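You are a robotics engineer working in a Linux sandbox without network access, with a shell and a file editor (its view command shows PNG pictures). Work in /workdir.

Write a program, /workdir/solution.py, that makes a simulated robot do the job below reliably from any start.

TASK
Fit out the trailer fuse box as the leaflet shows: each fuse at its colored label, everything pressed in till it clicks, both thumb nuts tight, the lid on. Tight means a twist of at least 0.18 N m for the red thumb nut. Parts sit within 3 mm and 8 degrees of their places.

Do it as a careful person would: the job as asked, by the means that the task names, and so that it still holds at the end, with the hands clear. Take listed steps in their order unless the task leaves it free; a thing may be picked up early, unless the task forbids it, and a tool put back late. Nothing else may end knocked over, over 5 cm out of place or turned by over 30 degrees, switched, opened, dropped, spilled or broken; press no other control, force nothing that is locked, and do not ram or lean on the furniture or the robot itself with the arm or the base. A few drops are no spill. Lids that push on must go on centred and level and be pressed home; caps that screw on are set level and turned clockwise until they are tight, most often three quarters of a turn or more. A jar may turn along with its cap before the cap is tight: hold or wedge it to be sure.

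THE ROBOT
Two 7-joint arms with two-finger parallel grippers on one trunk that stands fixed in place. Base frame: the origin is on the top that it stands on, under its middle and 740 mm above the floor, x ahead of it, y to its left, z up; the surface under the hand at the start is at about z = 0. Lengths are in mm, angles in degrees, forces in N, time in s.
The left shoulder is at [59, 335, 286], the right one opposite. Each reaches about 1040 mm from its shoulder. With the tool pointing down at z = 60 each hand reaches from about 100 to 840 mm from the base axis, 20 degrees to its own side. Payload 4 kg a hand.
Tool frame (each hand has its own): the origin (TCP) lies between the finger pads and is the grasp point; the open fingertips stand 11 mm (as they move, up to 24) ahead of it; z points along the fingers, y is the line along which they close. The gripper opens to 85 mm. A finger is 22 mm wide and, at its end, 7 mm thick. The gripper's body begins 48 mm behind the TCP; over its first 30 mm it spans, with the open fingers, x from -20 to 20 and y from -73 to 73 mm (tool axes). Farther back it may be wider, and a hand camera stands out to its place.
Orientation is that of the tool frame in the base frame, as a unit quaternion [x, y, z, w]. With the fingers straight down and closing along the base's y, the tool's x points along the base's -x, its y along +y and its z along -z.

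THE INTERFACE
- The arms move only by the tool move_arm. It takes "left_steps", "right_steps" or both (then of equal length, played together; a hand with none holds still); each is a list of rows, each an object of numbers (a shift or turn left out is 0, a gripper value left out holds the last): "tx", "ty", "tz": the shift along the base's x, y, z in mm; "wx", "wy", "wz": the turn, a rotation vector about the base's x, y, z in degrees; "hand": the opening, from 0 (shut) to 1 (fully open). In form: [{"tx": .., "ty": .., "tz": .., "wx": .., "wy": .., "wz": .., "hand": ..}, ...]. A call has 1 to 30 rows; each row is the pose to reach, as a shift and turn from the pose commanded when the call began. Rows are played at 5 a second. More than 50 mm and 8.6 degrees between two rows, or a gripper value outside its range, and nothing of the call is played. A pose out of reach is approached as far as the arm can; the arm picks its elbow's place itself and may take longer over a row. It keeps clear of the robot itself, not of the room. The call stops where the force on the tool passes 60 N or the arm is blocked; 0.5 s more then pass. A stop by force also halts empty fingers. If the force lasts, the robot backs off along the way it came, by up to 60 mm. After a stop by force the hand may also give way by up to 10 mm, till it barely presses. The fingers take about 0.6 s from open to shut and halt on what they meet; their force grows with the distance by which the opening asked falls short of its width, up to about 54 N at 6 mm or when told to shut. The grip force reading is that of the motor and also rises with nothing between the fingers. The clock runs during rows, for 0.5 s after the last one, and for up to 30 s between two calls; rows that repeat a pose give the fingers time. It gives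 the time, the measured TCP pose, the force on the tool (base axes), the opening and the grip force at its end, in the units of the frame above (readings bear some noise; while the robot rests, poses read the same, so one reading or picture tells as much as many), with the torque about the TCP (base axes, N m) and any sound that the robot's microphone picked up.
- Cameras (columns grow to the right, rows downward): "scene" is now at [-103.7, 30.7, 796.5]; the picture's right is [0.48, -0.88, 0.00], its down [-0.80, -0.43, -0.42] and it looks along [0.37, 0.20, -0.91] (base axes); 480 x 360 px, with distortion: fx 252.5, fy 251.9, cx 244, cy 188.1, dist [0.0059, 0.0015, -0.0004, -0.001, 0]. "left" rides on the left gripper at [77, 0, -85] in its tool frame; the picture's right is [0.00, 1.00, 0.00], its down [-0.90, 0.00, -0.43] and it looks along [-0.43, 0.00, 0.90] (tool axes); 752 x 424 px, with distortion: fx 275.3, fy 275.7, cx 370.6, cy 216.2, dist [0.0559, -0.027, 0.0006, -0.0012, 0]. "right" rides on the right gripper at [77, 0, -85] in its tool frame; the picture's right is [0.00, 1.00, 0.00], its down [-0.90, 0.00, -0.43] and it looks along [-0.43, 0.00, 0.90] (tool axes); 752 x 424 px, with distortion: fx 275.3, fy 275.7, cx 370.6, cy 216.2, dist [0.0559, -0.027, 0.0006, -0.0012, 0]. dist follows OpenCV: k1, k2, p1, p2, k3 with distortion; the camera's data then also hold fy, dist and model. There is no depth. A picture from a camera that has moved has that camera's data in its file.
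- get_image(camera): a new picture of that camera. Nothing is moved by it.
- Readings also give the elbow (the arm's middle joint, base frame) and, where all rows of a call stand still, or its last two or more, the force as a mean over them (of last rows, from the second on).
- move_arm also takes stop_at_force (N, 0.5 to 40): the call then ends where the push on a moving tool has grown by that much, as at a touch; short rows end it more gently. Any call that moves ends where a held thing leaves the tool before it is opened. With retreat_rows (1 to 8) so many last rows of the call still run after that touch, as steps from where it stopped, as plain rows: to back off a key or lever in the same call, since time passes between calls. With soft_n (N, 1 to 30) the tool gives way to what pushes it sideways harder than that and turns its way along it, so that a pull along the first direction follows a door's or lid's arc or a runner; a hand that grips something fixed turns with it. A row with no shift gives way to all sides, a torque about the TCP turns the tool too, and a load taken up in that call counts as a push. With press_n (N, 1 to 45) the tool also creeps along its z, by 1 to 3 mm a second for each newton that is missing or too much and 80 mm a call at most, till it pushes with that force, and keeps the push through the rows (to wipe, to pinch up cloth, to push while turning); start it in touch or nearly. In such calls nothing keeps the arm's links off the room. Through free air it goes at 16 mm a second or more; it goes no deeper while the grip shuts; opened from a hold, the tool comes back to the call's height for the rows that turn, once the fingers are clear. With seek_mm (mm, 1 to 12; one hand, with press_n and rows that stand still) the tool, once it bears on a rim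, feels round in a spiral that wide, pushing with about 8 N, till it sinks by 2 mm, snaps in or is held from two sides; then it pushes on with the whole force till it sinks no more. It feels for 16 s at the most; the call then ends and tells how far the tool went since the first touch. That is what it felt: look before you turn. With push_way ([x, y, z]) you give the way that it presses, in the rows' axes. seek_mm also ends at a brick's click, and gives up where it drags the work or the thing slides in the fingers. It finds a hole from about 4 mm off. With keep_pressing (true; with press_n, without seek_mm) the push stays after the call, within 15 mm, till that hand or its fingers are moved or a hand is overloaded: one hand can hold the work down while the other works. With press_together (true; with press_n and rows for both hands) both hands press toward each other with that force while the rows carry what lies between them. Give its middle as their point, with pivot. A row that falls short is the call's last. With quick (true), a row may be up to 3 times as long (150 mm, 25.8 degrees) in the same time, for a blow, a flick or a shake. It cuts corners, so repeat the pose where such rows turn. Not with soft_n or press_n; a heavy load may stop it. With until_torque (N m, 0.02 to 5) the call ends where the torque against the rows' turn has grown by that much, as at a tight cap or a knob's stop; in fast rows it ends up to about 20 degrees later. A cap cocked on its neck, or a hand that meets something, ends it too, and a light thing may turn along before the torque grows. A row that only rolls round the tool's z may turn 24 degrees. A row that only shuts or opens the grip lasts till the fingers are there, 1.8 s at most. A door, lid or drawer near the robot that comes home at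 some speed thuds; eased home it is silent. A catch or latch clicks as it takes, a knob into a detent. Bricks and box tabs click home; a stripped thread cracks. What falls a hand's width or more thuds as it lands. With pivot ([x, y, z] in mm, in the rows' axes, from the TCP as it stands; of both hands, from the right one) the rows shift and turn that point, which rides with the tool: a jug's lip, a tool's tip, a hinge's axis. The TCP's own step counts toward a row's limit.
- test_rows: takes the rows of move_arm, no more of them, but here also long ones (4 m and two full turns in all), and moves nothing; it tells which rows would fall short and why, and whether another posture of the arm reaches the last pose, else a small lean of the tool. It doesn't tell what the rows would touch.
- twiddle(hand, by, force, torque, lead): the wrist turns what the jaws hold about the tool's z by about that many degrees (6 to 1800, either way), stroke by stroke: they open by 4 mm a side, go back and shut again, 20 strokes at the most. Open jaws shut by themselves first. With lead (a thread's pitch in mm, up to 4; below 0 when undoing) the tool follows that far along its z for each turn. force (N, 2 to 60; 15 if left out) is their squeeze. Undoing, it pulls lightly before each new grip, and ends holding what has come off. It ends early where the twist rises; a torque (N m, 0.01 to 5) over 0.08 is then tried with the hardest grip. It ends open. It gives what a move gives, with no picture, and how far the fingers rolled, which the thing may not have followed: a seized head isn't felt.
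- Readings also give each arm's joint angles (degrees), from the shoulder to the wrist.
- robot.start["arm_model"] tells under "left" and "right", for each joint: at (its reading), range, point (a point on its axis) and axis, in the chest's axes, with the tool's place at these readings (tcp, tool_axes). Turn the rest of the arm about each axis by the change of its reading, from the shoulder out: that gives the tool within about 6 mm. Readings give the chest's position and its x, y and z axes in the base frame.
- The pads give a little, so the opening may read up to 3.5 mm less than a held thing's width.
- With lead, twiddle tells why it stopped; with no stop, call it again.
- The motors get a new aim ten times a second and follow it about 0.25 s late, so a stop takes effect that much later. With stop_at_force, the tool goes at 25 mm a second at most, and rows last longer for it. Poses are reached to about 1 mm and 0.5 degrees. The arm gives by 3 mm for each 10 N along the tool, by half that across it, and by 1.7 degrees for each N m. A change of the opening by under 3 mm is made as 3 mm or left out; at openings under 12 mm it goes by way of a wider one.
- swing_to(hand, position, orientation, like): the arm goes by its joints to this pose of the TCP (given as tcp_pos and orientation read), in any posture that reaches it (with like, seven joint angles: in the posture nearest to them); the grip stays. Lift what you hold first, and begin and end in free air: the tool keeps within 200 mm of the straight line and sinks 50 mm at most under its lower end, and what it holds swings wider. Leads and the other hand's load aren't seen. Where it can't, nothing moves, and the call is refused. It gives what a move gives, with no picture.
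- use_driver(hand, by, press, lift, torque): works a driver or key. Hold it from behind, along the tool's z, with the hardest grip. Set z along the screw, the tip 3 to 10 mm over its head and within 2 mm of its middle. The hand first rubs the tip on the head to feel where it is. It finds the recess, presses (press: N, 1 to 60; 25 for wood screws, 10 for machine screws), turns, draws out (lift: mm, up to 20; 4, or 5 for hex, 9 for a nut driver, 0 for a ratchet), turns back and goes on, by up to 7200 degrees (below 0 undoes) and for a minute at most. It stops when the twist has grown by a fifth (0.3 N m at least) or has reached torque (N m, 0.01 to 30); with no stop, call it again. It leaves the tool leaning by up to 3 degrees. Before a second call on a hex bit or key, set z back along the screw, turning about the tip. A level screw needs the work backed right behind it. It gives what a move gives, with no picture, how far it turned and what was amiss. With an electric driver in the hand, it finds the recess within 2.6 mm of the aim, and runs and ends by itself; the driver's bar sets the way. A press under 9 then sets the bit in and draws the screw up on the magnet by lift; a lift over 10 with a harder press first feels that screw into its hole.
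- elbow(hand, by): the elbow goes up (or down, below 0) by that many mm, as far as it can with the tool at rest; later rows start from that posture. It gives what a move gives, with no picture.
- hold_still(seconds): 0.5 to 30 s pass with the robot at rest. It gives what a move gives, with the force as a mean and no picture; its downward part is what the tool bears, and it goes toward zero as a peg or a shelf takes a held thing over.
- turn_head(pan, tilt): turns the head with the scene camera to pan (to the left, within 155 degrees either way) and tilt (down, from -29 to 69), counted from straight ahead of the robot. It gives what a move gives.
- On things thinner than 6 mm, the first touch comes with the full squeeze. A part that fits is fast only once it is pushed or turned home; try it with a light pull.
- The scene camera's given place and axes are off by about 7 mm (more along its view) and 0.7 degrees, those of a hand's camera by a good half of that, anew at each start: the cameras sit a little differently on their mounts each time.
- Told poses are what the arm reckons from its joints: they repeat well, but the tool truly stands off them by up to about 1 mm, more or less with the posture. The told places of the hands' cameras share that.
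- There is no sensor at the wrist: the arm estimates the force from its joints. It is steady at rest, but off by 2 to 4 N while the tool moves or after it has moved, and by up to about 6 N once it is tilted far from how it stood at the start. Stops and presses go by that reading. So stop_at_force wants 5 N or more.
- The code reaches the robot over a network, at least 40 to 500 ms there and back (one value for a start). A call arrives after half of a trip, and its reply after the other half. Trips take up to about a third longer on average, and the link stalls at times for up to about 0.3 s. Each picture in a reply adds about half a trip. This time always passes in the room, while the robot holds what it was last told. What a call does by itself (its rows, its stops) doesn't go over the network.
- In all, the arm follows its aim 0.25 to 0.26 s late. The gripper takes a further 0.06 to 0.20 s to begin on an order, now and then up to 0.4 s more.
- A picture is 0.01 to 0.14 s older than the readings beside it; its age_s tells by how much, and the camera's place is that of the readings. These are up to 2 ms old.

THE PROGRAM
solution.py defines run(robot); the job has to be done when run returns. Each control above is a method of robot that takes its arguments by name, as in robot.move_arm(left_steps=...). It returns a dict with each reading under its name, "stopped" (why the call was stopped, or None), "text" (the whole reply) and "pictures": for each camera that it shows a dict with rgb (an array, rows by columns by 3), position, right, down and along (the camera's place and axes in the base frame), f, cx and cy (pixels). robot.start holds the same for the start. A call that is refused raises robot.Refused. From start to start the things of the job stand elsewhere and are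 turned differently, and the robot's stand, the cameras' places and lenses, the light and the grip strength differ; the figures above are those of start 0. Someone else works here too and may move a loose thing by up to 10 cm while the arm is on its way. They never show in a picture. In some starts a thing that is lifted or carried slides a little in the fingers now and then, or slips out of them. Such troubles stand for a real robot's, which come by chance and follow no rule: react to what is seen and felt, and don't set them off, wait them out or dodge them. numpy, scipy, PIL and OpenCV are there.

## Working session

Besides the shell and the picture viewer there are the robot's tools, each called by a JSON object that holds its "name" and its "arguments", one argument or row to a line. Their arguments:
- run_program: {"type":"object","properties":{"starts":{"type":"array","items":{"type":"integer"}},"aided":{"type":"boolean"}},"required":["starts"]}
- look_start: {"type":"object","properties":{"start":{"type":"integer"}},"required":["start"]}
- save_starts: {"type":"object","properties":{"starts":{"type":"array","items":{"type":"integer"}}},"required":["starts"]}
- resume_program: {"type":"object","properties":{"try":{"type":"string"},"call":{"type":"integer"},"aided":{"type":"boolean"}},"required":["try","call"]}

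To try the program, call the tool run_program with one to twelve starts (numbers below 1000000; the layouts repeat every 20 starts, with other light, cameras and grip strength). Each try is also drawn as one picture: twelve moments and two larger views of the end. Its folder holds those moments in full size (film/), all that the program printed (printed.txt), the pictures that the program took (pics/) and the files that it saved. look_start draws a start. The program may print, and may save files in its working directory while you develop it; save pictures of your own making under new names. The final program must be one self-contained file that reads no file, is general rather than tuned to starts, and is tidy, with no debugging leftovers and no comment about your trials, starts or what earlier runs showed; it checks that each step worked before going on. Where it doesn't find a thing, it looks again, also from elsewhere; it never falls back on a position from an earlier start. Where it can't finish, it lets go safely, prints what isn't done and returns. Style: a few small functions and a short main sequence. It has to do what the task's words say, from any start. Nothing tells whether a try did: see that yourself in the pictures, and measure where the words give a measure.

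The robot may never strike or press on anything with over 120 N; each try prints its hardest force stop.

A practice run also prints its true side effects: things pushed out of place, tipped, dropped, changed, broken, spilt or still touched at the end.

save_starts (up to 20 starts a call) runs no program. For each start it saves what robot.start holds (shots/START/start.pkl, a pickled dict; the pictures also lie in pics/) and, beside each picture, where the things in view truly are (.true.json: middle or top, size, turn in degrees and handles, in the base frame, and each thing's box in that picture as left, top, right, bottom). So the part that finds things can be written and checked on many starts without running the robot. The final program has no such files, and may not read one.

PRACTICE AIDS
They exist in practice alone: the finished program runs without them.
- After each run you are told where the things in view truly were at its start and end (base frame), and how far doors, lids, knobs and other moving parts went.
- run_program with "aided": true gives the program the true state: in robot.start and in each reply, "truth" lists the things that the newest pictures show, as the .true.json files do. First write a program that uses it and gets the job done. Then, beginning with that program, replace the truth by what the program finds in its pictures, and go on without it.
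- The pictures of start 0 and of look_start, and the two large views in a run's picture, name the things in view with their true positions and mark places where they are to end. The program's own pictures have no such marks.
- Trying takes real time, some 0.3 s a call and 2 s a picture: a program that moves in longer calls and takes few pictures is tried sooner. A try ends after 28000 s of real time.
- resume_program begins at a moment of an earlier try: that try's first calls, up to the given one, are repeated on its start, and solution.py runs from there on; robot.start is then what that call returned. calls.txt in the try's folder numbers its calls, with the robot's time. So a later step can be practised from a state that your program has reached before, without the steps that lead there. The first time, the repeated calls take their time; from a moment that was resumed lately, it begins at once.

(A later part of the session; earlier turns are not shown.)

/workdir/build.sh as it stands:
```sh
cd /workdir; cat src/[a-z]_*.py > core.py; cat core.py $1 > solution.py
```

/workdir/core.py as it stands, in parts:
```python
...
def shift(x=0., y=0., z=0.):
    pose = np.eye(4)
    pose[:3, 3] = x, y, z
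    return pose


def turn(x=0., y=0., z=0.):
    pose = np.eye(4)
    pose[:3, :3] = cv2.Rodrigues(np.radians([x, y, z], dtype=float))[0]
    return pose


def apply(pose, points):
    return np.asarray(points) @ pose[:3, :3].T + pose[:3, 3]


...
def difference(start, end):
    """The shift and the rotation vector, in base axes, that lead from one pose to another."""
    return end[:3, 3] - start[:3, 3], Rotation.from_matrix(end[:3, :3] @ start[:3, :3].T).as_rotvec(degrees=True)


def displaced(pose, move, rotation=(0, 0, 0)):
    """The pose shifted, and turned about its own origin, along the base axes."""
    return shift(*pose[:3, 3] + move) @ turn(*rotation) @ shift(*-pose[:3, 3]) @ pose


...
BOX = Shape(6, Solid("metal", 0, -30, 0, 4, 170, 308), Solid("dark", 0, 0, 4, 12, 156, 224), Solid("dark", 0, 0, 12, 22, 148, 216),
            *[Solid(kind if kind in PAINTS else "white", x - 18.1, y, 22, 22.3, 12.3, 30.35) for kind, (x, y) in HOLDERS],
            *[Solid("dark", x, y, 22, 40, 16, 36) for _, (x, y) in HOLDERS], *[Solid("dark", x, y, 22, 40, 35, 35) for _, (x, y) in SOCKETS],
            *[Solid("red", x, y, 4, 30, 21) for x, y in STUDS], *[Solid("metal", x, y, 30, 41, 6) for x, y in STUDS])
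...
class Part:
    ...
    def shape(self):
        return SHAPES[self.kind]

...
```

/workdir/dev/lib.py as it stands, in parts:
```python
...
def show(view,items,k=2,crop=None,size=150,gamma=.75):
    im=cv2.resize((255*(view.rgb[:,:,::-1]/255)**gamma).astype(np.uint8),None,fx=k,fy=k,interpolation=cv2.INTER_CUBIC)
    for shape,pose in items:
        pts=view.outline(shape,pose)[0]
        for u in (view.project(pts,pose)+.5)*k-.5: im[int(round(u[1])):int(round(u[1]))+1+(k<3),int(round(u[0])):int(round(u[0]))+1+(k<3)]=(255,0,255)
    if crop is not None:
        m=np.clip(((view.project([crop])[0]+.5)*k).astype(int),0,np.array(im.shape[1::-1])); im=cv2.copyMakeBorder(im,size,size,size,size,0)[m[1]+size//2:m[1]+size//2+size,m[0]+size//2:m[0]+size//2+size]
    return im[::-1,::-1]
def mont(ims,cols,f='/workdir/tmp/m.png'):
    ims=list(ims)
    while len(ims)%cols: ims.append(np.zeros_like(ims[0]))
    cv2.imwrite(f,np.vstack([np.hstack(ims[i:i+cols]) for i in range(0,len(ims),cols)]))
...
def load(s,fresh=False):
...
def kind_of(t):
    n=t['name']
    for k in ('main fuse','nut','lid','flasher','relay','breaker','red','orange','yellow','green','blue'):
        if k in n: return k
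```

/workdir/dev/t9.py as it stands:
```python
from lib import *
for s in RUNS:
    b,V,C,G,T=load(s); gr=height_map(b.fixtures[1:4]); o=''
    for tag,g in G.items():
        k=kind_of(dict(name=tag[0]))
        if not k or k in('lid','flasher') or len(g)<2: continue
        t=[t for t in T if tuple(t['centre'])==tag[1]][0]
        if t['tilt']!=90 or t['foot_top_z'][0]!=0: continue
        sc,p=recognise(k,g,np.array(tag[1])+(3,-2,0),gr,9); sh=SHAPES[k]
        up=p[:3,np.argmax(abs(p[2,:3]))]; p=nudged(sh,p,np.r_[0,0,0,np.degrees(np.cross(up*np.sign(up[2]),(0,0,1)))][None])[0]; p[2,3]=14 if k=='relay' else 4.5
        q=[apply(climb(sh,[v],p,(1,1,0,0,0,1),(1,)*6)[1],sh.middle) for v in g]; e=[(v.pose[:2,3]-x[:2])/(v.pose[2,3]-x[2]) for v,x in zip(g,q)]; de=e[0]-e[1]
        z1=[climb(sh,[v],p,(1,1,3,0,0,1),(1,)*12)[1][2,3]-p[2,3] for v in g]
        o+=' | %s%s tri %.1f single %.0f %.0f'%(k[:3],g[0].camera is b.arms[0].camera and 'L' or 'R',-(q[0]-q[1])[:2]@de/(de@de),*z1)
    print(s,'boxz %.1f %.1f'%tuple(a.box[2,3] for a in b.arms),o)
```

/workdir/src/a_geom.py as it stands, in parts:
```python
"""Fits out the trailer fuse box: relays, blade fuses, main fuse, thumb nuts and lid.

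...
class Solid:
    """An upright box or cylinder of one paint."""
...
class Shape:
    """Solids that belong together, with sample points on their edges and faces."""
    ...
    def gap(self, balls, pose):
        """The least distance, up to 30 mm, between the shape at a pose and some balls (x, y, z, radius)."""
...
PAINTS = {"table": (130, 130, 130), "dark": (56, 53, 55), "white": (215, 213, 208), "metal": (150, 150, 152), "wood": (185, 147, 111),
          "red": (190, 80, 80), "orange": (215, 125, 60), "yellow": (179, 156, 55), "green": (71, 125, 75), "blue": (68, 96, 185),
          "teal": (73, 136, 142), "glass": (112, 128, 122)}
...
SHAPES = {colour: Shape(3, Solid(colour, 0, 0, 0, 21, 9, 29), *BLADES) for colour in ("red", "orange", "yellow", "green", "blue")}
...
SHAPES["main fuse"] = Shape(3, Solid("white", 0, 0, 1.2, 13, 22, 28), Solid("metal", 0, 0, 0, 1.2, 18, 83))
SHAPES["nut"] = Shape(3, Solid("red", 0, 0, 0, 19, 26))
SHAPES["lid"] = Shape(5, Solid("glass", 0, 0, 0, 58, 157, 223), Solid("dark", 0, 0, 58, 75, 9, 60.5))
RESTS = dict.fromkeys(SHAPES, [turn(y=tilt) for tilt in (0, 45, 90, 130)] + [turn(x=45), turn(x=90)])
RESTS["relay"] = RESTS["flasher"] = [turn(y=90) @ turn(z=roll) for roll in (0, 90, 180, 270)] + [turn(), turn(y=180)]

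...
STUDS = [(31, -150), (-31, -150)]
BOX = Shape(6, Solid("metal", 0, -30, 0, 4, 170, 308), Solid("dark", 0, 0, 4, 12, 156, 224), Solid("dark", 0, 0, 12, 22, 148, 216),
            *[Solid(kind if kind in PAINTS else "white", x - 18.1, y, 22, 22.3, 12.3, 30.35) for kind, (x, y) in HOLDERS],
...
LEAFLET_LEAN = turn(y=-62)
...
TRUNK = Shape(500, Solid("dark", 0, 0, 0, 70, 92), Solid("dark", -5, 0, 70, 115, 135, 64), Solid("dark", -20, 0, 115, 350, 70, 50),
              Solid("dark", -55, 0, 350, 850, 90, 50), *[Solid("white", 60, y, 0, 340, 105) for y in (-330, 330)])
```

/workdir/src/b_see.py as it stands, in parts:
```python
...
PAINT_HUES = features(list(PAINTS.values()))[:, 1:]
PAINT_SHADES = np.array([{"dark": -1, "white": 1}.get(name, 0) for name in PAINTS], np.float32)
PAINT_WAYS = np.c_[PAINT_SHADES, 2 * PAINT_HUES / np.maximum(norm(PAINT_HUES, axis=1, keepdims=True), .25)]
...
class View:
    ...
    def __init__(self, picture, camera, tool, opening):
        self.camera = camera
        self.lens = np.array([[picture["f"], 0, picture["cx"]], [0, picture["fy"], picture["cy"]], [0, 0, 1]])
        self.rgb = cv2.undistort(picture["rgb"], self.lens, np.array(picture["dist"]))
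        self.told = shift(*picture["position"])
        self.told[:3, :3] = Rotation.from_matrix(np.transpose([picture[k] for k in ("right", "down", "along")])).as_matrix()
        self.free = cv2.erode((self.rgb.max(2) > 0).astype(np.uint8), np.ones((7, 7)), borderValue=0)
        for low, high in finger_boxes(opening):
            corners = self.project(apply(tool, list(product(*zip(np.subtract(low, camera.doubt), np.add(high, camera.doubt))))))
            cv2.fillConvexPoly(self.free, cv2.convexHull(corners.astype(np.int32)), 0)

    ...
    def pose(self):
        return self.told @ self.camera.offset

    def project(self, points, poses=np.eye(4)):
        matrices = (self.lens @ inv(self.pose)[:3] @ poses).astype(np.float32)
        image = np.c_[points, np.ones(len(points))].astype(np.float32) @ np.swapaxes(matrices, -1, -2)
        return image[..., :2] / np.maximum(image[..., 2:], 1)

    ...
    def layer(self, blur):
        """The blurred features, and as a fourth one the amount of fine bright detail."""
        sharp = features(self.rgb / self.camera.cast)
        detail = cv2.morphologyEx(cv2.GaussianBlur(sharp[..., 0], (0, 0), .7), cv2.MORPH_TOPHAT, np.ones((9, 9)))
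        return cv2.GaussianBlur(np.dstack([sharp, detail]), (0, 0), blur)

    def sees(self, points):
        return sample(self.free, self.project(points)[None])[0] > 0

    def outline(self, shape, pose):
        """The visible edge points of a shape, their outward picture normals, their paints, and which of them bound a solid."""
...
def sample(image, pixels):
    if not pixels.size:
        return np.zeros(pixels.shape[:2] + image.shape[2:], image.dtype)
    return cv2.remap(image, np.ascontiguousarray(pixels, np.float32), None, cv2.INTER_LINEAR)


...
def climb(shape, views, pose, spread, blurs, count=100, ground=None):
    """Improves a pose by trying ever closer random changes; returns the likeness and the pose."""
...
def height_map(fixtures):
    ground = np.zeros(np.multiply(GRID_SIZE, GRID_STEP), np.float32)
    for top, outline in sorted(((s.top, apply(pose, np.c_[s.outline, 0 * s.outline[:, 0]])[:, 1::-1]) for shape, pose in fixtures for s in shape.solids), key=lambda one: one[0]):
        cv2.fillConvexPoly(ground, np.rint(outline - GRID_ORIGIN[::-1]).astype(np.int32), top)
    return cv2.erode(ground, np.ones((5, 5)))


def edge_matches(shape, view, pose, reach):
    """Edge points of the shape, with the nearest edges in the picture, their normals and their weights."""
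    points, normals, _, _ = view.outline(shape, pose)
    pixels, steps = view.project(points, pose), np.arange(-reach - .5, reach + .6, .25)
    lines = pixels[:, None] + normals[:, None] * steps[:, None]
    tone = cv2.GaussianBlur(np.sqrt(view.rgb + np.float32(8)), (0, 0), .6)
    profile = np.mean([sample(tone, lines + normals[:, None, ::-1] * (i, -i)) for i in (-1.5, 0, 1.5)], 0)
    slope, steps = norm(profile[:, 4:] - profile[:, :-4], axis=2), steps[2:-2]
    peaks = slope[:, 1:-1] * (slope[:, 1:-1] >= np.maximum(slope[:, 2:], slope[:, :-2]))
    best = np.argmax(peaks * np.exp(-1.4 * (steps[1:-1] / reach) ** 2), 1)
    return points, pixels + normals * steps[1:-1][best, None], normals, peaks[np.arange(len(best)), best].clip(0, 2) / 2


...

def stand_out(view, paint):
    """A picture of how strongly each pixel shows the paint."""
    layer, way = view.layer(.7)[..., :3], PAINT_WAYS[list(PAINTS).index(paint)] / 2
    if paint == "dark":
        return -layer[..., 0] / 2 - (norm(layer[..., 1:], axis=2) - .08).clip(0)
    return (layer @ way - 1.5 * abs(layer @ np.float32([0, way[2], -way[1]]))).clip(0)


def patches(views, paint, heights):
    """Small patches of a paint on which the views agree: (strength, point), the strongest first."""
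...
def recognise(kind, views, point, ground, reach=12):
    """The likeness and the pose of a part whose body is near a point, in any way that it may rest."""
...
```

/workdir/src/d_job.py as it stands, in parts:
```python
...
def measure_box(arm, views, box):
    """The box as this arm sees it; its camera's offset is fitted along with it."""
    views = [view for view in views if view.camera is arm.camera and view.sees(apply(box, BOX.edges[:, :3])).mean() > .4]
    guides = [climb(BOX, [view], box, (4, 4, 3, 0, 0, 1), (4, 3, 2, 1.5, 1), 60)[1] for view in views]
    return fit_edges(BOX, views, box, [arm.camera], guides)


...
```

View /workdir/tmp/m.png

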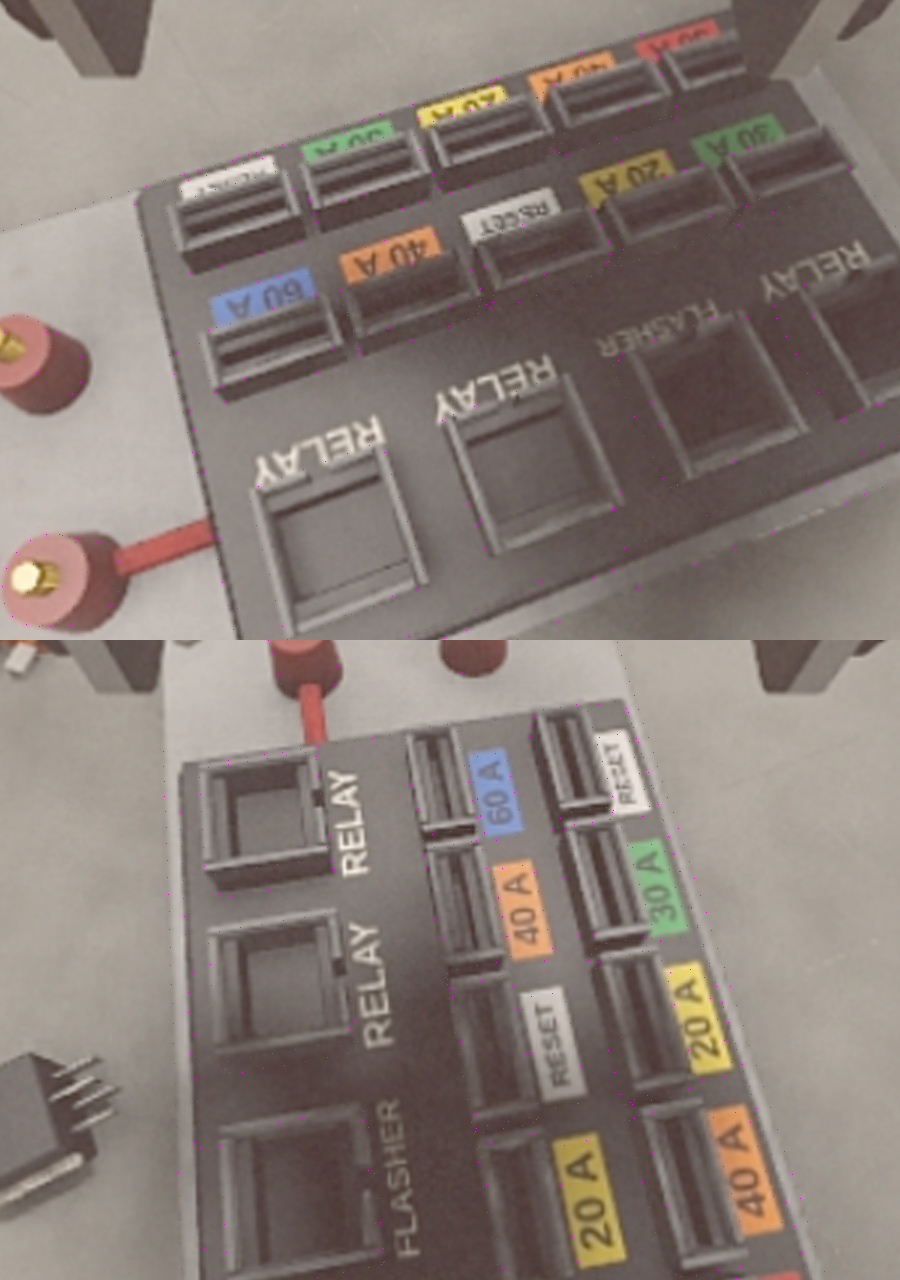

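```bash
cd /workdir/dev; cat > t13.py <<'E'
from lib import *
def perview(v,p):
    p=climb(BOX,[v],p,(1.5,1.5,1.5,.3,.3,.4),(2,2,1,1,1,1),60)[1]
    for r in (1.5,1.5):
        pts,px,n,w=edge_matches(BOX,v,p,r); p0=p; f=lambda x:((v.project(pts,displaced(p0,x[:3]-1,(x[3:]-1)*.3))-px)*n).sum(1)*w
        x=least_squares(f,np.ones(6),loss='soft_l1',f_scale=.3,diff_step=.05).x; p=displaced(p0,x[:3]-1,(x[3:]-1)*.3)
    return p,pts,v.project(pts,p),np.median(abs(f(x))[w>.3]/w[w>.3])
for s in map(int,sys.argv[1:]):
    b,V,C,G,T=load(s)
    for a in b.arms:
        W=[v for v in V+C+[v for g in G.values() for v in g] if v.camera is a.camera and v.sees(apply(a.box,BOX.edges[:,:3])).mean()>.5]
        M=[perview(v,a.box) for v in W]; x0=np.r_[0,0,0,np.r_[difference(np.eye(4),a.camera.offset)]]
        def res(x):
            a.camera.offset=shift(*x[3:6])@turn(*x[6:]); p=displaced(a.box,(*x[:2],0),(0,0,x[2]))
            return [v.project(m[1][::9],p)-m[2][::9] for v,m in zip(W,M)]
        x=least_squares(lambda d:np.concatenate(res(x0+d-1)).ravel(),np.ones(9),diff_step=.05).x-1+x0
        print(s,a.side,'d',x-x0); print('   ',' | '.join('h%.0f %.1f,%.1f (%.2f)'%(v.pose[2,3],*r.mean(0),m[3]) for v,r,m in zip(W,res(x),M)))
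E
python t13.py 6 8 0 7
```

```text
6 left d [ 0.19 -0.89 -0.12  1.41 -0.1  -0.03  0.04 -0.2   0.06]
    h467 0.1,0.2 (0.49) | h466 -0.1,-1.4 (0.39) | h467 0.2,0.6 (0.37) | h256 -0.7,0.1 (0.35) | h256 -0.4,1.5 (0.30) | h257 -0.8,0.9 (0.38) | h216 0.5,-1.0 (0.55) | h216 1.1,-0.5 (0.34) | h217 -0.8,-1.2 (0.42) | h216 0.5,-0.3 (0.41) | h216 0.9,-1.0 (0.33) | h216 0.6,-0.1 (0.43) | h217 -0.2,0.9 (0.25)
6 right d [ 0.88  0.12 -0.16  1.56  2.13  0.97  0.27 -0.07  0.29]
    h466 -0.3,-0.2 (0.52) | h466 0.3,0.2 (0.48) | h256 0.6,-0.0 (0.44) | h256 -0.4,-0.6 (0.51) | h256 -0.2,0.6 (0.46)
8 left d [-0.61 -0.19 -0.2  -0.58  1.47  1.57  0.04  0.08  0.25]
    h463 -0.2,-0.3 (0.38) | h464 0.1,0.3 (0.42) | h252 0.2,-0.1 (0.49) | h252 -0.1,0.2 (0.69) | h253 -0.0,-0.0 (0.40)
8 right d [-0.19  0.9  -0.18 -0.67  1.34 -0.63  0.18  0.04  0.25]
    h461 -0.7,-2.1 (0.46) | h462 -0.3,1.1 (0.54) | h461 0.3,0.7 (0.46) | h251 1.6,0.3 (0.29) | h251 0.2,0.8 (0.43) | h251 0.3,0.9 (0.30) | h212 0.6,-0.8 (0.29) | h212 0.5,-0.8 (0.45) | h211 -0.1,-0.7 (0.52) | h211 -1.7,0.3 (0.28) | h211 -1.0,-1.0 (0.57)
0 left d [-0.62 -0.18  0.24 -0.44  2.23 -0.05  0.34  0.04 -0.26]
    h468 0.6,0.6 (0.32) | h468 0.3,-1.9 (0.51) | h469 -0.5,0.5 (0.35) | h259 0.0,0.2 (0.33) | h258 0.4,0.9 (0.28) | h258 -0.8,1.1 (0.32) | h219 -0.3,-0.4 (0.25) | h219 0.1,-0.9 (0.40) | h219 -0.5,0.1 (0.42) | h218 0.6,-1.1 (0.24)
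0 right d [-1.19  0.27  0.17 -2.83  1.    0.64  0.05  0.38  0.07]
    h466 0.2,0.0 (0.40) | h466 -0.2,0.0 (0.51) | h256 -0.2,-0.2 (0.65) | h256 0.2,-0.1 (0.27) | h256 -0.1,0.2 (0.39)
7 left d [-0.78 -0.16  0.31 -0.29  1.36  0.44  0.22  0.09 -0.29]
    h465 -0.8,0.3 (0.51) | h464 1.5,-1.5 (0.40) | h465 -0.7,0.5 (0.34) | h255 0.1,1.1 (0.46) | h255 -0.2,0.6 (0.30) | h255 0.5,1.5 (0.56) | h215 0.1,-1.4 (0.25) | h214 0.1,-0.6 (0.38) | h215 -0.4,0.1 (0.48) | h215 0.4,-0.8 (0.21) | h215 -1.0,0.7 (0.50) | h215 0.6,-1.1 (0.25)
7 right d [ 0.82 -0.36 -0.24  1.    1.36 -0.4   0.11 -0.06  0.22]
    h464 -0.2,-0.2 (0.60) | h465 0.8,0.2 (0.48) | h255 -0.4,-0.3 (0.34) | h255 -0.1,0.4 (0.51) | h255 0.4,0.0 (0.63) | h215 0.0,-0.4 (0.38)
```

```bash
cd /workdir/dev; cat > t14.py <<'E'
from lib import *
exec(open('t13.py').read().split('for s in')[0])
for s in map(int,sys.argv[1:]):
    b,V,C,G,T=load(s)
    for a in b.arms:
        W=[v for v in V+C+[v for g in G.values() for v in g] if v.camera is a.camera and v.sees(apply(a.box,BOX.edges[:,:3])).mean()>.5]
        if len(W)<8: continue
        M=[perview(v,a.box) for v in W]; x0=np.r_[0,0,0,np.r_[difference(np.eye(4),a.camera.offset)],np.zeros(10)]; told=[v.told for v in W]
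        def res(x):
            a.camera.offset=shift(*x[3:6])@turn(*x[6:9]); p=displaced(a.box,(*x[:2],0),(x[17]*.2,x[18]*.2,x[2])); out=[]
            for v,m,t in zip(W,M,told):
                v.told=displaced(t,(0,0,0),(x[15]*.2,x[16]*.2,0)); c=v.lens[:2,2]; u=(v.project(m[1][::9],p)-c)/275; r2=(u**2).sum(1,keepdims=True)
                out.append(c+275*u*(1+.01*x[9]+.01*x[10]*r2+(0,.01*x[13]))+x[11:13]-m[2][::9])
            return out
        for name,free in (('base',[]),('f',[9]),('k1',[10]),('c',[11,12]),('lens',[9,10,11,12,13]),('tilt',[15,16]),('tilt2',[15,16,17,18]),('all',[9,10,11,12,13,15,16,17,18])):
            idx=list(range(9))+free
            def full(d): x=x0.copy(); x[idx]+=d-1; return x
            r=least_squares(lambda d:np.concatenate(res(full(d))).ravel(),np.ones(len(idx)),diff_step=.05)
            print(s,a.side,name,'%.2f'%np.sqrt((r.fun**2).mean()),full(r.x)[free])
E
python t14.py 6 8 0 7
```

```text
6 left base 0.95 []
6 left f 0.94 [-0.67]
6 left k1 0.92 [-0.55]
6 left c 0.94 [-0.91 -0.55]
6 left lens 0.88 [-1.55 -0.63 -0.37 -1.43  0.13]
6 left tilt 0.95 [-0.05  0.33]
6 left tilt2 0.92 [-0.33  0.49 -1.67  0.86]
6 left all 0.86 [-1.61 -0.63 -0.02 -1.21  0.12 -0.43  0.46 -0.86  1.17]
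8 right base 1.06 []
8 right f 1.02 [-1.13]
8 right k1 1.05 [-0.4]
8 right c 1.06 [-0.64 -1.05]
8 right lens 0.96 [-2.13 -0.27 -0.28 -2.81  0.58]
8 right tilt 0.96 [1.83 0.03]
8 right tilt2 0.95 [ 1.76 -0.1  -0.69 -1.66]
8 right all 0.91 [-1.1   0.11 -0.03 -2.    0.62  1.56  0.25 -0.41 -1.54]
0 left base 0.82 []
0 left f 0.79 [-0.92]
0 left k1 0.82 [-0.17]
0 left c 0.82 [ 0.15 -0.7 ]
0 left lens 0.76 [-1.32 -0.06  1.16 -1.91 -0.14]
0 left tilt 0.81 [0.55 0.2 ]
0 left tilt2 0.80 [ 0.55  0.39 -0.06  1.28]
0 left all 0.73 [-1.54 -0.1   1.15 -2.43 -0.04  0.57 -0.2   0.36  1.76]
7 left base 1.07 []
7 left f 1.05 [-1.07]
7 left k1 1.06 [-0.36]
7 left c 1.06 [ 0.84 -0.92]
7 left lens 1.00 [-1.96 -0.34  0.87 -2.44  0.15]
7 left tilt 1.05 [ 0.59 -1.08]
7 left tilt2 1.03 [ 0.55 -1.34 -0.37 -1.97]
7 left all 0.97 [-1.76 -0.4   0.42 -2.26  0.08  0.53 -1.25  0.38 -1.46]
```

```bash
cd /workdir/dev; cat > t15.py <<'E'
from lib import *
def matches(v,p,reach=4):
    pts,n,paints,bd=v.outline(BOX,p); keep=(paints>=5)&(pts[:,2]>22.2)&(pts[:,2]<31)&(bd|(pts[:,2]<23)); pts,n,paints=pts[keep],n[keep],paints[keep]
    px=v.project(pts,p); st=np.arange(-reach-1,reach+1.01,.2); rgb=cv2.GaussianBlur(v.rgb/v.camera.cast,(0,0),.7)
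    c=sample(rgb,px[:,None]+n[:,None]*st[:,None]); h=np.stack([c[...,0]-c[...,1],c[...,1]-c[...,2]],-1); pr=np.einsum('nsk,nk->ns',h,PAINT_WAYS[paints,1:]/2)
    sl=pr[:,:-10]-pr[:,10:]; i=sl.argmax(1); w=sl.max(1); ok=(w>12)&(i>0)&(i<sl.shape[1]-1)
    return pts[ok],(px+n*st[5:-5][i,None])[ok],n[ok]
if __name__=='__main__':
  for s in map(int,sys.argv[1:]):
    b,V,C,G,T=load(s)
    for a in b.arms:
        W=[v for v in V+C+[v for g in G.values() for v in g] if v.camera is a.camera and v.sees(apply(a.box,BOX.edges[:,:3])).mean()>.5]
        if len(W)<8: continue
        M=[matches(v,a.box) for v in W]; x0=np.r_[0,0,0,np.r_[difference(np.eye(4),a.camera.offset)],np.zeros(11)]; told=[v.told for v in W]
        def res(x):
            a.camera.offset=shift(*x[3:6])@turn(*x[6:9]); p=displaced(a.box,(*x[:2],0),(x[17]*.2,x[18]*.2,x[2])); out=[]
            for v,m,t in zip(W,M,told):
                v.told=displaced(t,(0,0,0),(x[15]*.2,x[16]*.2,0)); c=v.lens[:2,2]; u=(v.project(m[0],p)-c)/275; r2=(u**2).sum(1,keepdims=True)
                out.append(((c+275*u*(1+.01*x[9]+.01*x[10]*r2+(0,.01*x[13]))+x[11:13]-m[1])*m[2]).sum(1)+x[19])
            return out
        for name,free in (('base',[]),('lens',[9,10,11,12,13]),('tilt2',[15,16,17,18]),('all',[9,10,11,12,13,15,16,17,18])):
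            free=free+[19]; idx=list(range(9))+free
            def full(d): x=x0.copy(); x[idx]+=d-1; return x
            r=least_squares(lambda d:np.concatenate(res(full(d))).ravel(),np.ones(len(idx)),diff_step=.05,loss='soft_l1',f_scale=.4)
            print(s,a.side,name,'%.2f'%np.median(abs(r.fun)),full(r.x)[free],(r.x-1)[:9] if name=='base' else '')
            if name in('base','all'): print('    ',' | '.join('h%.0f %.1f,%.1f'%(v.pose[2,3],*np.linalg.lstsq(m[2],e.clip(-2,2))[0]) for v,m,e in zip(W,M,res(full(r.x)))))
E
python t15.py 6 8 0 7
```

```text
6 left base 0.26 [0.13] [ 0.96 -0.61 -0.09  1.04 -2.07 -0.06 -0.21 -0.09  0.02]
     h466 -0.0,-0.0 | h465 0.1,0.2 | h466 0.0,0.1 | h255 -0.2,0.1 | h255 0.0,0.0 | h256 0.0,-0.0 | h216 0.3,0.2 | h216 0.1,0.0 | h216 -0.9,0.1 | h215 -1.1,-0.3 | h215 -0.0,-0.3 | h216 -0.1,0.1 | h216 -1.0,0.8
6 left lens 0.23 [ 0.37  0.26 -1.12 -0.55  0.01  0.14] 
6 left tilt2 0.24 [-0.29 -0.15  0.32  0.55  0.14] 
6 left all 0.24 [ 0.31  0.14 -1.17 -0.42 -0.01 -0.21 -0.04  0.47 -0.05  0.15] 
     h467 -0.0,0.0 | h466 -0.0,-0.0 | h467 -0.0,-0.0 | h256 -0.2,0.0 | h256 0.1,0.1 | h257 0.1,0.1 | h216 0.3,-0.1 | h216 0.3,-0.1 | h217 -0.5,-0.1 | h216 -0.9,-0.2 | h216 -0.1,-0.2 | h216 -0.0,0.1 | h217 -0.4,0.3
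8 right base 0.26 [0.19] [ 0.89  0.71 -0.06 -1.21 -1.95 -0.51 -0.22  0.12  0.14]
     h460 0.1,-0.3 | h460 -0.0,0.3 | h460 -0.1,0.2 | h250 0.1,0.2 | h250 0.0,-0.2 | h249 -0.1,0.0 | h210 0.2,-0.2 | h210 0.1,-0.4 | h210 0.3,0.0 | h210 0.1,0.4 | h210 -0.2,-0.5
8 right lens 0.25 [-0.12  0.19 -0.27 -1.43 -0.06  0.19] 
8 right tilt2 0.27 [ 0.35 -0.11 -0.1   0.3   0.18] 
8 right all 0.26 [ 0.14  0.27 -0.28 -1.08 -0.04  0.44  0.01 -0.04  0.49  0.18] 
     h460 0.0,-0.1 | h461 -0.0,0.1 | h460 -0.0,0.1 | h250 0.0,0.1 | h250 0.1,-0.2 | h250 -0.1,0.1 | h211 0.1,-0.2 | h211 0.2,-0.2 | h210 0.1,0.1 | h210 -0.0,0.3 | h210 -0.1,-0.3
0 left base 0.24 [0.09] [-0.03  0.04 -0.01  0.01  0.37  0.25  0.11 -0.02  0.06]
     h467 0.1,-0.0 | h467 0.1,0.0 | h468 0.2,0.3 | h258 -0.1,0.2 | h257 -0.1,-0.3 | h257 -0.1,-0.1 | h217 -0.3,-0.0 | h218 0.1,-0.3 | h218 -0.5,-0.4 | h217 0.1,-0.4
0 left lens 0.20 [ 0.28 -0.05 -0.95 -0.7   0.02  0.08] 
0 left tilt2 0.22 [-0.54 -0.07 -0.07  0.94  0.09] 
0 left all 0.19 [ 0.25 -0.15 -0.94 -0.69 -0.   -0.39  0.   -0.1   1.58  0.08] 
     h468 -0.0,0.0 | h468 -0.0,-0.1 | h468 -0.0,0.0 | h258 -0.1,0.2 | h258 0.0,-0.1 | h258 -0.1,-0.1 | h218 -0.1,0.0 | h218 0.2,-0.3 | h218 -0.1,-0.4 | h218 -0.1,-0.3
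7 left base 0.23 [0.16] [ 0.34  0.03  0.03  0.27 -0.59  0.47 -0.01 -0.05  0.02]
     h464 -0.1,0.1 | h463 0.1,0.2 | h464 0.2,0.1 | h254 -0.0,0.1 | h254 -0.1,0.0 | h254 0.2,0.1 | h215 -0.2,-0.2 | h214 -0.1,-0.2 | h214 0.1,0.1 | h214 0.0,0.1 | h214 -0.1,-0.0 | h214 -0.2,-0.1
7 left lens 0.21 [ 0.04  0.06 -0.27 -1.08  0.18  0.16] 
7 left tilt2 0.22 [-0.35 -0.24  0.2   0.23  0.17] 
7 left all 0.21 [-0.01  0.   -0.22 -0.97  0.11 -0.24 -0.23  0.1   0.15  0.17] 
     h464 -0.1,0.0 | h463 -0.0,0.0 | h464 0.0,-0.1 | h254 -0.0,0.1 | h254 0.0,0.0 | h254 0.2,0.1 | h215 -0.1,-0.1 | h214 0.0,-0.0 | h214 0.2,0.4 | h214 -0.1,0.0 | h214 -0.2,0.0 | h214 -0.1,-0.1
```

```bash
cd /workdir && python - <<'E'
p='src/b_see.py'; s=open(p).read()
s=s.replace('[[picture["f"], 0, picture["cx"]], [0, picture["fy"], picture["cy"]], [0, 0, 1]]','[[picture["f"], 0, picture["cx"] - .5], [0, picture["fy"], picture["cy"] - .5], [0, 0, 1]]')
i=s.index('def edge_matches'); j=s.index('def stand_out')
s=s[:i]+'''def colour_edges(shape, view, pose, reach):
    """Points on the edges of a shape's coloured solids, the places where the picture shows them, and their normals."""
    points, normals, paints, bounds = view.outline(shape, pose)
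    keep = bounds & (norm(PAINT_HUES[paints], axis=1) > .3)
    points, normals, paints, steps = points[keep], normals[keep], paints[keep], np.arange(-reach - 1, reach + 1.1, .2)
    pixels = view.project(points, pose)
    colours = sample(cv2.GaussianBlur(view.rgb / view.camera.cast, (0, 0), .7), pixels[:, None] + normals[:, None] * steps[:, None])
    profile = np.einsum("nsk,nk->ns", -np.diff(colours), PAINT_WAYS[paints, 1:])
    slope = profile[:, :-10] - profile[:, 10:]
    best = slope.argmax(1)
    keep = (slope.max(1) > 20) & (best > 0) & (best < slope.shape[1] - 1)
    return points[keep], (pixels + normals * steps[5:-5][best, None])[keep], normals[keep]


def fit_edges(shape, views, pose, camera=None, guides=None):
    """Fits a level shape to the colour edges in the views, and with it the offset of the camera, if one is given."""
    def setting(x):
        if camera:
            camera.offset = shift(*x[4:7]) @ turn(*x[7:])
        return displaced(pose, (*x[:2], 0), (0, 0, x[2]))

    def misfit(x):
        now = setting(x)
        gaps = [((view.project(points, now) - pixels) * normals).sum(1) + x[3] for view, (points, pixels, normals) in zip(views, matches)]
        return np.concatenate(gaps + [x * (.01, .01, .01, 1, .1, .1, .1, 1, 1, 1)[:len(x)]])

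    x = np.r_[0, 0, 0, 0, np.ravel(difference(np.eye(4), camera.offset)) if camera else []]
    for reach in (4, 3, 2):
        matches = [colour_edges(shape, view, guide, reach) for view, guide in zip(views, guides or [setting(x)] * len(views))]
        for scale in (3, .4):
            x = x + least_squares(lambda d: misfit(x + d - 1), np.ones(len(x)), loss="soft_l1", f_scale=scale, diff_step=.05, max_nfev=12).x - 1
        guides = None
    return setting(x)


'''+s[j:]
open(p,'w').write(s)
p='src/d_job.py'; s=open(p).read()
s=s.replace("[arm.camera], guides)","arm.camera, guides)")
open(p,'w').write(s)
p='src/a_geom.py'; s=open(p).read()
s=s.replace("BOX = Shape(6,","BOX = Shape(4.5,")
open(p,'w').write(s)
E
sh build.sh "rec.py exp2.py"; cd dev; rm cache_*; sed -i "s/'boxz %.1f %.1f'%tuple(a.box\[2,3\] for a in b.arms)/xy(b.arms[0].box),xy(b.arms[1].box)/" t9.py; time python t9.py
```

```text
0 (249.7,270.6,0.0 y0.1) (249.4,270.5,0.0 y0.0)  | bluR tri 2.2 single -7 -8 | relR tri -1.3 single -2 -1 | relR tri 0.7 single -1 -1 | oraL tri -0.1 single -0 -4 | relL tri -0.4 single -2 2
19 (368.0,155.0,0.0 y-45.0) (368.5,155.6,0.0 y-45.0)  | oraL tri 2.5 single -8 -4 | greL tri 2.3 single -11 -9 | relL tri -0.6 single 2 -0 | relL tri 1.2 single -4 1
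1 (250.1,270.4,0.0 y0.1) (249.0,270.9,0.0 y0.0)  | relR tri 1.0 single 1 1 | oraL tri 1.0 single -2 -3 | relL tri 1.9 single -3 2
11 (350.2,270.3,0.0 y-0.1) (350.1,270.3,0.0 y0.0)  | relR tri 0.4 single -8 -9 | relL tri 1.1 single -2 -1
12 (349.8,-29.8,0.0 y-0.0) (349.9,-30.0,0.0 y-0.0)  | oraR tri 2.1 single -9 -0 | relR tri -0.1 single -2 -5 | relR tri 0.8 single 2 -1
3 (350.1,270.9,0.0 y0.1) (350.4,269.4,0.0 y-0.1)  | relR tri 1.6 single 0 1 | relR tri 2.8 single 2 -3 | oraL tri 1.7 single -4 -6
4 (249.0,270.6,0.0 y-0.0) (249.8,270.2,0.0 y0.0)  | relR tri 0.0 single -2 -3 | relL tri -1.1 single -2 2 | relL tri -0.4 single -1 -1
5 (350.2,220.0,0.0 y0.0) (350.6,220.9,0.0 y-0.0)  | greR tri 1.9 single -13 -9 | relR tri -0.1 single -1 -2 | relL tri 0.8 single 1 -6
6 (350.2,270.3,0.0 y-0.0) (349.6,270.5,0.0 y0.1)  | relR tri -0.9 single 1 -1 | bluL tri 3.0 single -8 6 | oraL tri 1.6 single -1 -7 | relL tri 0.5 single -4 -3 | relL tri 0.5 single -0 -2
7 (349.4,270.4,0.0 y-0.0) (349.6,270.1,0.0 y-0.0)  | relR tri -0.3 single -2 -5 | relR tri 0.3 single -1 -3 | oraL tri 1.3 single -4 -3
8 (349.9,-30.9,0.0 y-0.1) (349.2,-31.1,0.0 y0.0)  | oraR tri 1.2 single -7 -5 | bluR tri 1.9 single -10 -10 | oraR tri 1.5 single -7 -2 | relR tri 1.0 single 1 -1 | relR tri 0.4 single 0 -3 | relR tri 0.4 single 2 -2
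9 (350.0,-130.0,0.0 y-0.0) (350.4,-130.2,0.0 y0.0)  | bluR tri 2.3 single -5 -12 | relR tri 0.6 single -1 -5 | relR tri 1.9 single -6 -1 | relR tri 0.7 single -4 -2
real	2m9.557s
user	2m17.788s
sys	0m1.140s
```

```bash
cd /workdir
cd dev; cat > t16.py <<'E'
from lib import *
ims=[]
b,V,C,G,T=load(6); rk=[g for t,g in G.items() if t[0]=='rack']
top=np.hstack([show(rk[0][0],[],3,apply(b.rack,(-20,-46,30)),520,.7),show(rk[1][1],[],3,apply(b.rack,(-60,-10,30)),520,.7)])
for s in (6,12):
    b,V,C,G,T=load(s)
    for tag,g in G.items():
        if 'flasher' in tag[0]: ims+=[show(v,[],4,tag[1],260,.7) for v in g]
mont([np.vstack([top,np.hstack(ims)])],1)
E
python t16.py
```

```text
(no output)
```

View /workdir/tmp/m.png

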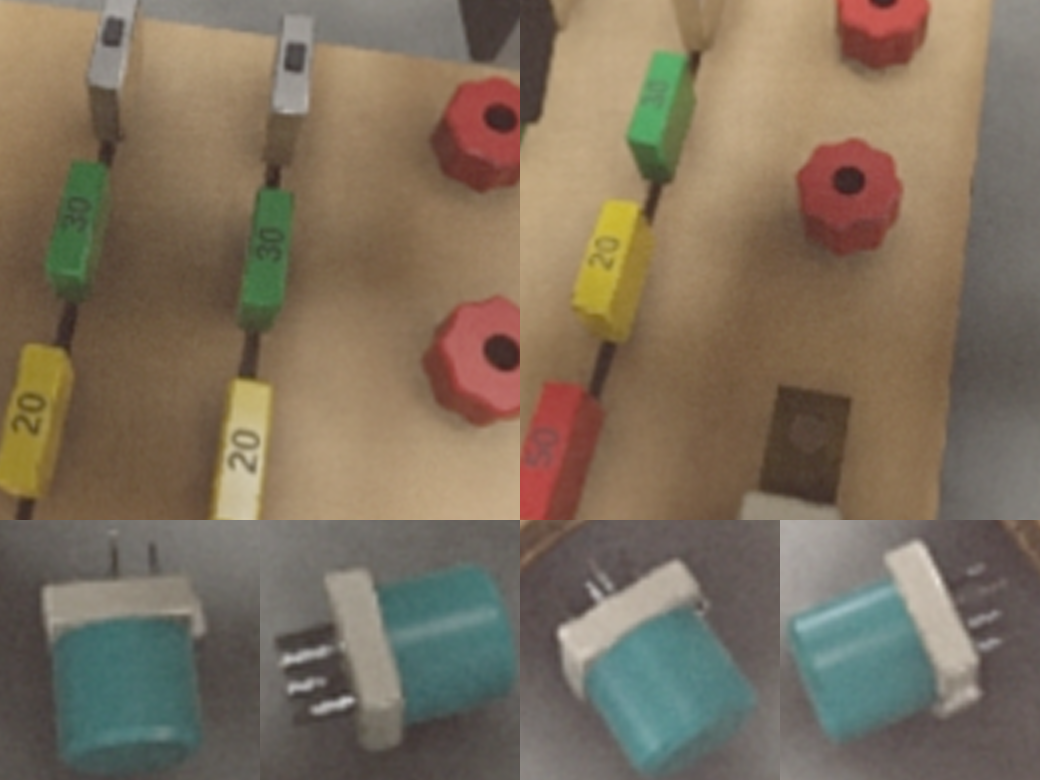

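```bash
cd /workdir && python - <<'E'
p='src/a_geom.py'; s=open(p).read()
s=s.replace('SHAPES["nut"] = Shape(3, Solid("red", 0, 0, 0, 19, 26))','SHAPES["nut"] = Shape(3, Solid("red", 0, 0, 0, 19, 25.5), Solid("dark", 0, 0, 19, 19.1, 8))')
s=s.replace('''RESTS["relay"] =''','''RESTS["nut"] = RESTS["main fuse"] = [turn(), turn(y=90), turn(y=180)]
RESTS["relay"] =''')
open(p,'w').write(s)
p='src/b_see.py'; s=open(p).read()
s=s.replace('''    return (layer @ way - 1.5''','''    if paint in ("white", "metal"):
        return PAINT_SHADES[list(PAINTS).index(paint)] * layer[..., 0] / 4 - norm(layer[..., 1:], axis=2)
    return (layer @ way - 1.5''')
open(p,'w').write(s)
E
sh build.sh "rec.py exp2.py"; cd dev; cat > t17.py <<'E'
from lib import *
PA={'relay':'dark','flasher':'teal','breaker':'metal','main fuse':'white','nut':'red'}
NEED={'relay':3,'flasher':1,'red':1,'orange':2,'yellow':2,'green':2,'blue':1,'breaker':2,'main fuse':1,'nut':2}
for s in map(int,sys.argv[1:]):
    b,V,C,G,T=load(s); t0=time.time(); out=[]; gr=height_map(b.fixtures[1:4]); A=V+C
    for k,need in NEED.items():
        P=patches(V,PA.get(k,k),(8,20,32,44))
        def ok(p):
            q=apply(inv(b.box),p); l=apply(inv(b.leaflet@inv(LEAFLET_LEAN)),p)
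            return -330<q[0]<330 and -640<q[1]<500 and not(abs(q[0])<76 and abs(q[1])<110) and TRUNK.gap(np.array([[*p,0]]),np.eye(4))>8 and not(l[0]>-5 and abs(l[1])<215) and min(norm(q[:2]-st) for st in STUDS)>12
        P=[p for p in P if ok(p[1])]; tr=[np.array(t['centre']) for t in T if kind_of(t)==k]; o=''; hit=set()
        if k=='nut': tr=[apply(b.rack,(-78,y,32)) for y in(-30,-90)]
        for st,p in P[:need+3]:
            if st<.1: break
            W=sorted((v for v in A if v.sees(p+[(20,0,0),(-20,0,0),(0,20,0),(0,-20,0)]).all()),key=lambda v:norm(v.pose[:3,3]-p))[:3]
            if not W: continue
            sc,po=recognise(k,W,p,gr); m=apply(po,SHAPES[k].middle); d=[norm(c-m) for c in tr]+[99]
            if min(d)<15: o+=' %d:%.2f(%d)'%(st*100,sc,min(d)); hit.add(np.argmin(d))
            else: o+=' X%d:%.2f'%(st*100,sc)
        out.append(k[:3]+o+(' MISS' if len(hit)<len(tr) else ''))
    print(s,'|'.join(out),'%d'%(time.time()-t0))
E
export OMP_NUM_THREADS=1; python t17.py 0 19 7 > ../tmp/a.txt & python t17.py 12 5 8; wait; cat ../tmp/a.txt
```

```text
12 rel X45:0.26 38:0.38(3) X37:0.21 32:0.44(0) X32:0.24 X26:-0.07 MISS|fla 31:0.43(2)|red X42:0.14 X41:0.18 28:0.27(9)|ora 22:0.53(0) 19:0.26(1) X17:-0.03 X16:0.15 X12:0.06|yel 24:0.25(0) 24:0.14(9) X10:-0.05|gre 17:0.37(14) 16:0.15(3)|blu 14:0.23(3)|bre X22:0.43 X21:0.34 X21:0.48 X19:0.41 X14:0.36 MISS|mai X31:0.26 27:0.39(1) X26:0.17 X25:0.16|nut 42:0.11(8) 41:0.18(7) X28:-0.17 35
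5 rel 35:0.54(0) X32:0.06 X30:0.10 29:0.49(0) 29:0.42(1) X27:0.09|fla 31:0.47(2)|red X52:0.17 X51:0.28 X38:0.13 26:0.27(0)|ora 33:0.37(0) 29:0.52(0) X15:0.02 X11:0.25 X11:0.08|yel 24:0.12(1) 23:0.28(1) X12:0.00|gre 59:0.45(1) 18:0.20(5)|blu 38:0.36(9)|bre X26:0.47 X26:0.46 X24:0.47 X20:0.30 X19:0.30 MISS|mai X40:0.31 X33:0.15 32:0.34(1) X27:0.12|nut X52:0.33 X51:0.28 X38:0.32 X26:-0.07 MISS 39
8 rel X32:0.11 X32:0.11 X32:0.21 X32:0.18 X30:0.26 28:0.43(1) MISS|fla 30:0.46(2)|red X48:0.26 X43:0.25 32:0.36(13) X12:-0.09|ora 46:0.47(2) 44:0.39(3) X13:0.08 X13:0.04 X12:0.09|yel 37:0.38(13) 26:0.29(11) X12:0.05 X12:0.13|gre 15:0.06(10) X14:0.13 MISS|blu 40:0.44(1)|bre X24:0.33 X20:0.40 X19:0.37 X18:0.48 X16:0.25 MISS|mai X46:0.28 27:0.48(4) X25:0.27 X23:0.24|nut 48:0.20(0) 43:0.22(0) X32:-0.14 X12:-0.38 36
0 rel X37:0.34 36:0.33(8) 31:0.45(2) X23:0.38 X23:0.21 22:0.51(0)|fla 32:0.54(2)|red X52:0.30 X52:0.22 X37:0.23 29:0.35(0)|ora 22:0.40(0) 19:0.40(1) X12:0.09 X11:0.18 X11:0.07|yel 28:0.28(8) 25:0.06(9)|gre 19:0.04(11) X19:0.23 MISS|blu 37:0.51(1)|bre X31:0.24 X28:0.49 X18:0.26 X17:0.38 X16:0.48 MISS|mai X39:0.25 X36:0.37 X31:0.33 27:0.35(1)|nut 52:0.28(1) 52:0.24(1) 37:0.42(1) X29:0.04 38
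19 rel 39:0.53(1) X39:0.31 38:0.49(0) 30:0.44(0) X27:-0.09 X27:-0.14|fla 32:0.48(3)|red X54:0.37 X50:0.31 40:0.32(0)|ora 40:0.49(0) 39:0.64(0) X13:-0.02 X13:0.10 X12:0.12|yel 26:0.23(1) 23:0.32(3) X14:0.08 X13:0.06|gre 44:0.43(1) 22:0.29(4)|blu 11:0.11(0)|bre X35:0.34 X28:0.46 X20:0.43 X18:0.38 X18:0.39 MISS|mai X45:0.33 X45:0.22 X40:0.14 X39:0.22 MISS|nut 54:0.44(2) 50:0.44(2) X40:-0.15 36
7 rel X33:0.18 X29:0.12 28:0.39(1) X27:-0.11 X26:0.37 X25:0.21 MISS|fla 36:0.45(4)|red X52:0.12 X51:0.28 X36:0.20 27:0.31(1)|ora 40:0.58(0) 35:0.53(0) X15:0.14 X14:-0.01 X14:0.13|yel 28:0.22(1) 28:0.19(0)|gre 21:0.40(12) 20:0.26(3)|blu 17:0.32(2)|bre X28:0.39 X24:0.32 X24:0.33 X19:0.41 X15:0.38 MISS|mai X31:0.11 X31:0.16 27:0.38(2) X26:0.13|nut 52:0.30(1) 51:0.28(1) 36:0.36(3) X27:-0.06 38
```

```bash
cd /workdir; python - <<'E'
import pickle
s=pickle.load(open('shots/0/start.pkl','rb'))
print([k for k in s]); 
for side in('left','right'): print([j['range'] for j in s['arm_model'][side]['joints']] if isinstance(s['arm_model'][side],dict) and 'joints' in s['arm_model'][side] else s['arm_model'][side])
E
grep -h -i -E "heard|stopped" runs/00[7-9]*/log.txt runs/00[7-9]*/printed.txt 2>/dev/null | cut -c1-260 | awk 'NR%3==0' | head -14; grep -n -i -B2 -A12 "def press\|twiddle" runs/008_start0/solution.py | tail -50 | cut -c1-220
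```

```text
['stopped', 'text', 'clock', 'left_tcp_pos', 'left_orientation', 'left_force', 'left_moment', 'left_gripper_width', 'left_grasp_force', 'left_joint angles', 'left_elbow', 'right_tcp_pos', 'right_orientation', 'right_force', 'right_moment', 'right_gripper_width', 'right_grasp_force', 'right_joint angles', 'right_elbow', 'chest position', 'chest axes', 'head pan, tilt', 'pictures', 'arm_model']
{'at': [-7.38, 19.91, -47.29, 81.63, 14.54, 84.73, 140.48], 'range': [[-175.0, 175.0], [-126.0, 126.0], [-175.0, 175.0], [2.0, 145.0], [-175.0, 175.0], [-117.0, 117.0], [-175.0, 175.0]], 'point': [[60.0, 330.0, -128.3], [59.3, 335.3, 0.0], [129.5, 350.9, 197.8], [196.8, 355.2, 397.2], [353.1, 218.3, 379.7], [434.4, 151.1, 370.0], [434.3, 150.9, 202.6]], 'axis': [[0.0, 0.0, -1.0], [-0.1285, 0.9917, 0.0], [0.3377, 0.0438, 0.9402], [0.5979, 0.7615, -0.2502], [0.7684, -0.6334, -0.0916], [0.6361, 0.7716, -0.0002], [0.0001, -0.0004, -1.0]], 'slides': [False, False, False, False, False, False, False], 'tcp': [434.3, 150.8, 60.5], 'tool_axes': [[-1.0, -0.0003, -0.0001], [-0.0003, 1.0, -0.0004], [0.0001, -0.0004, -1.0]]}
{'at': [-38.53, 35.35, -80.42, 86.94, 34.87, 86.91, 138.08], 'range': [[-175.0, 175.0], [-126.0, 126.0], [-175.0, 175.0], [2.0, 145.0], [-175.0, 175.0], [-117.0, 117.0], [-175.0, 175.0]], 'point': [[60.0, -330.0, -128.3], [56.7, -334.2, 0.0], [147.9, -415.0, 171.6], [239.8, -486.8, 346.9], [391.4, -343.8, 339.5], [470.0, -273.1, 333.9], [470.1, -272.9, 166.5]], 'axis': [[0.0, 0.0, 1.0], [0.6229, 0.7823, 0.0], [-0.4526, 0.3604, -0.8156], [-0.5255, 0.6312, 0.5705], [-0.7435, -0.6667, 0.0527], [-0.6676, 0.7445, -0.0006], [-0.0013, -0.0004, 1.0]], 'slides': [False, False, False, False, False, False, False], 'tcp': [470.3, -272.8, 24.4], 'tool_axes': [[-1.0, 0.0006,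 -0.0013], [0.0006, 1.0, 0.0004], [0.0013, 0.0004, -1.0]]}
down t 46.9 [244.9 353.2  74.7] F [0.3, 1.1, 3.1] M [-0.3, -0.06, 0.19] w 9.0 54.0 stopped in row 6 (right hand): the force on the tool changed by as much as was asked; the commanded pose now lies on the row's line, as far along as the tool got {}
tw t 289.1 [281.4 120.   66.7] F [0.1, 0.2, -0.4] M [-0.11, -0.21, -0.14] w 39.4 0.2 ['fingers rolled: 500.0', 'strokes: 5', 'stopped: the twist at the wrist rose to the torque asked for']
press45 t 310.3 [242.5 307.7  80. ] F [-0.5, 0.5, 1.5] M [-0.32, -0.25, 0.0] w 0.0 40.2 ['stops so far: 1', 'stopped in row 4 (right hand): the arm was blocked; the commanded pose is now the measured one']
touch t 59.9 [296.9 244.5  79.4] F [0.5, 0.0, -1.2] M [-0.15, -0.08, 0.1] w 28.1 53.3 ["stopped in row 7 (left hand): the force on the tool changed by as much as was asked; the commanded pose now lies on the row's line, as far along as th"]
83-    a.fine(h,[280.7,120.5,66.8],R)
84-    for i in range(3):
85:        a.last=robot.twiddle(hand=h,by=1800,torque=.3,lead=1.25); a.say(h,'tw')
86-        if a.last['stopped'] or 'tight' in a.last['text'] or 'twist' in a.last['text']: break
87-    a.rel(h,(0,0,70),3); a.truth(h,[280,120])
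88-    R=rz(-90)@DOWN
89-    a.swing(h,[243.8,310.4,120],R)
90-    a.go(h,hand=0,hold=1); a.fine(h,[243.8,310.4,90],R)
91-    a.rel(h,(0,0,-10),5,stop_at_force=6); a.say(h,'touch')
92-    for f in(10,20,30,40,45):
93-        a.rel(h,(0,0,0),4,press_n=f,push_way=[-.1,-.35,-1]); a.say(h,'press%d'%f)
94-    a.rel(h,(0,0,50),2); a.truth(h,[244,310])
95-    a.go(h,[305,-162,126],R,hand=.3); a.fine(h,[304.8,-161.6,62],R); a.go(h,hand=0,hold=1); a.rel(h,(0,0,60),3); a.say(h,'breaker')
96-    a.go(h,[243.8,270.4,126]); a.fine(h,[243.8,270.4,96],R); a.say(h,'over'); a.pic(h,'b0')
97-    a.rel(h,(0,0,0),4,press_n=30,seek_mm=4); a.say(h,'seek')
```

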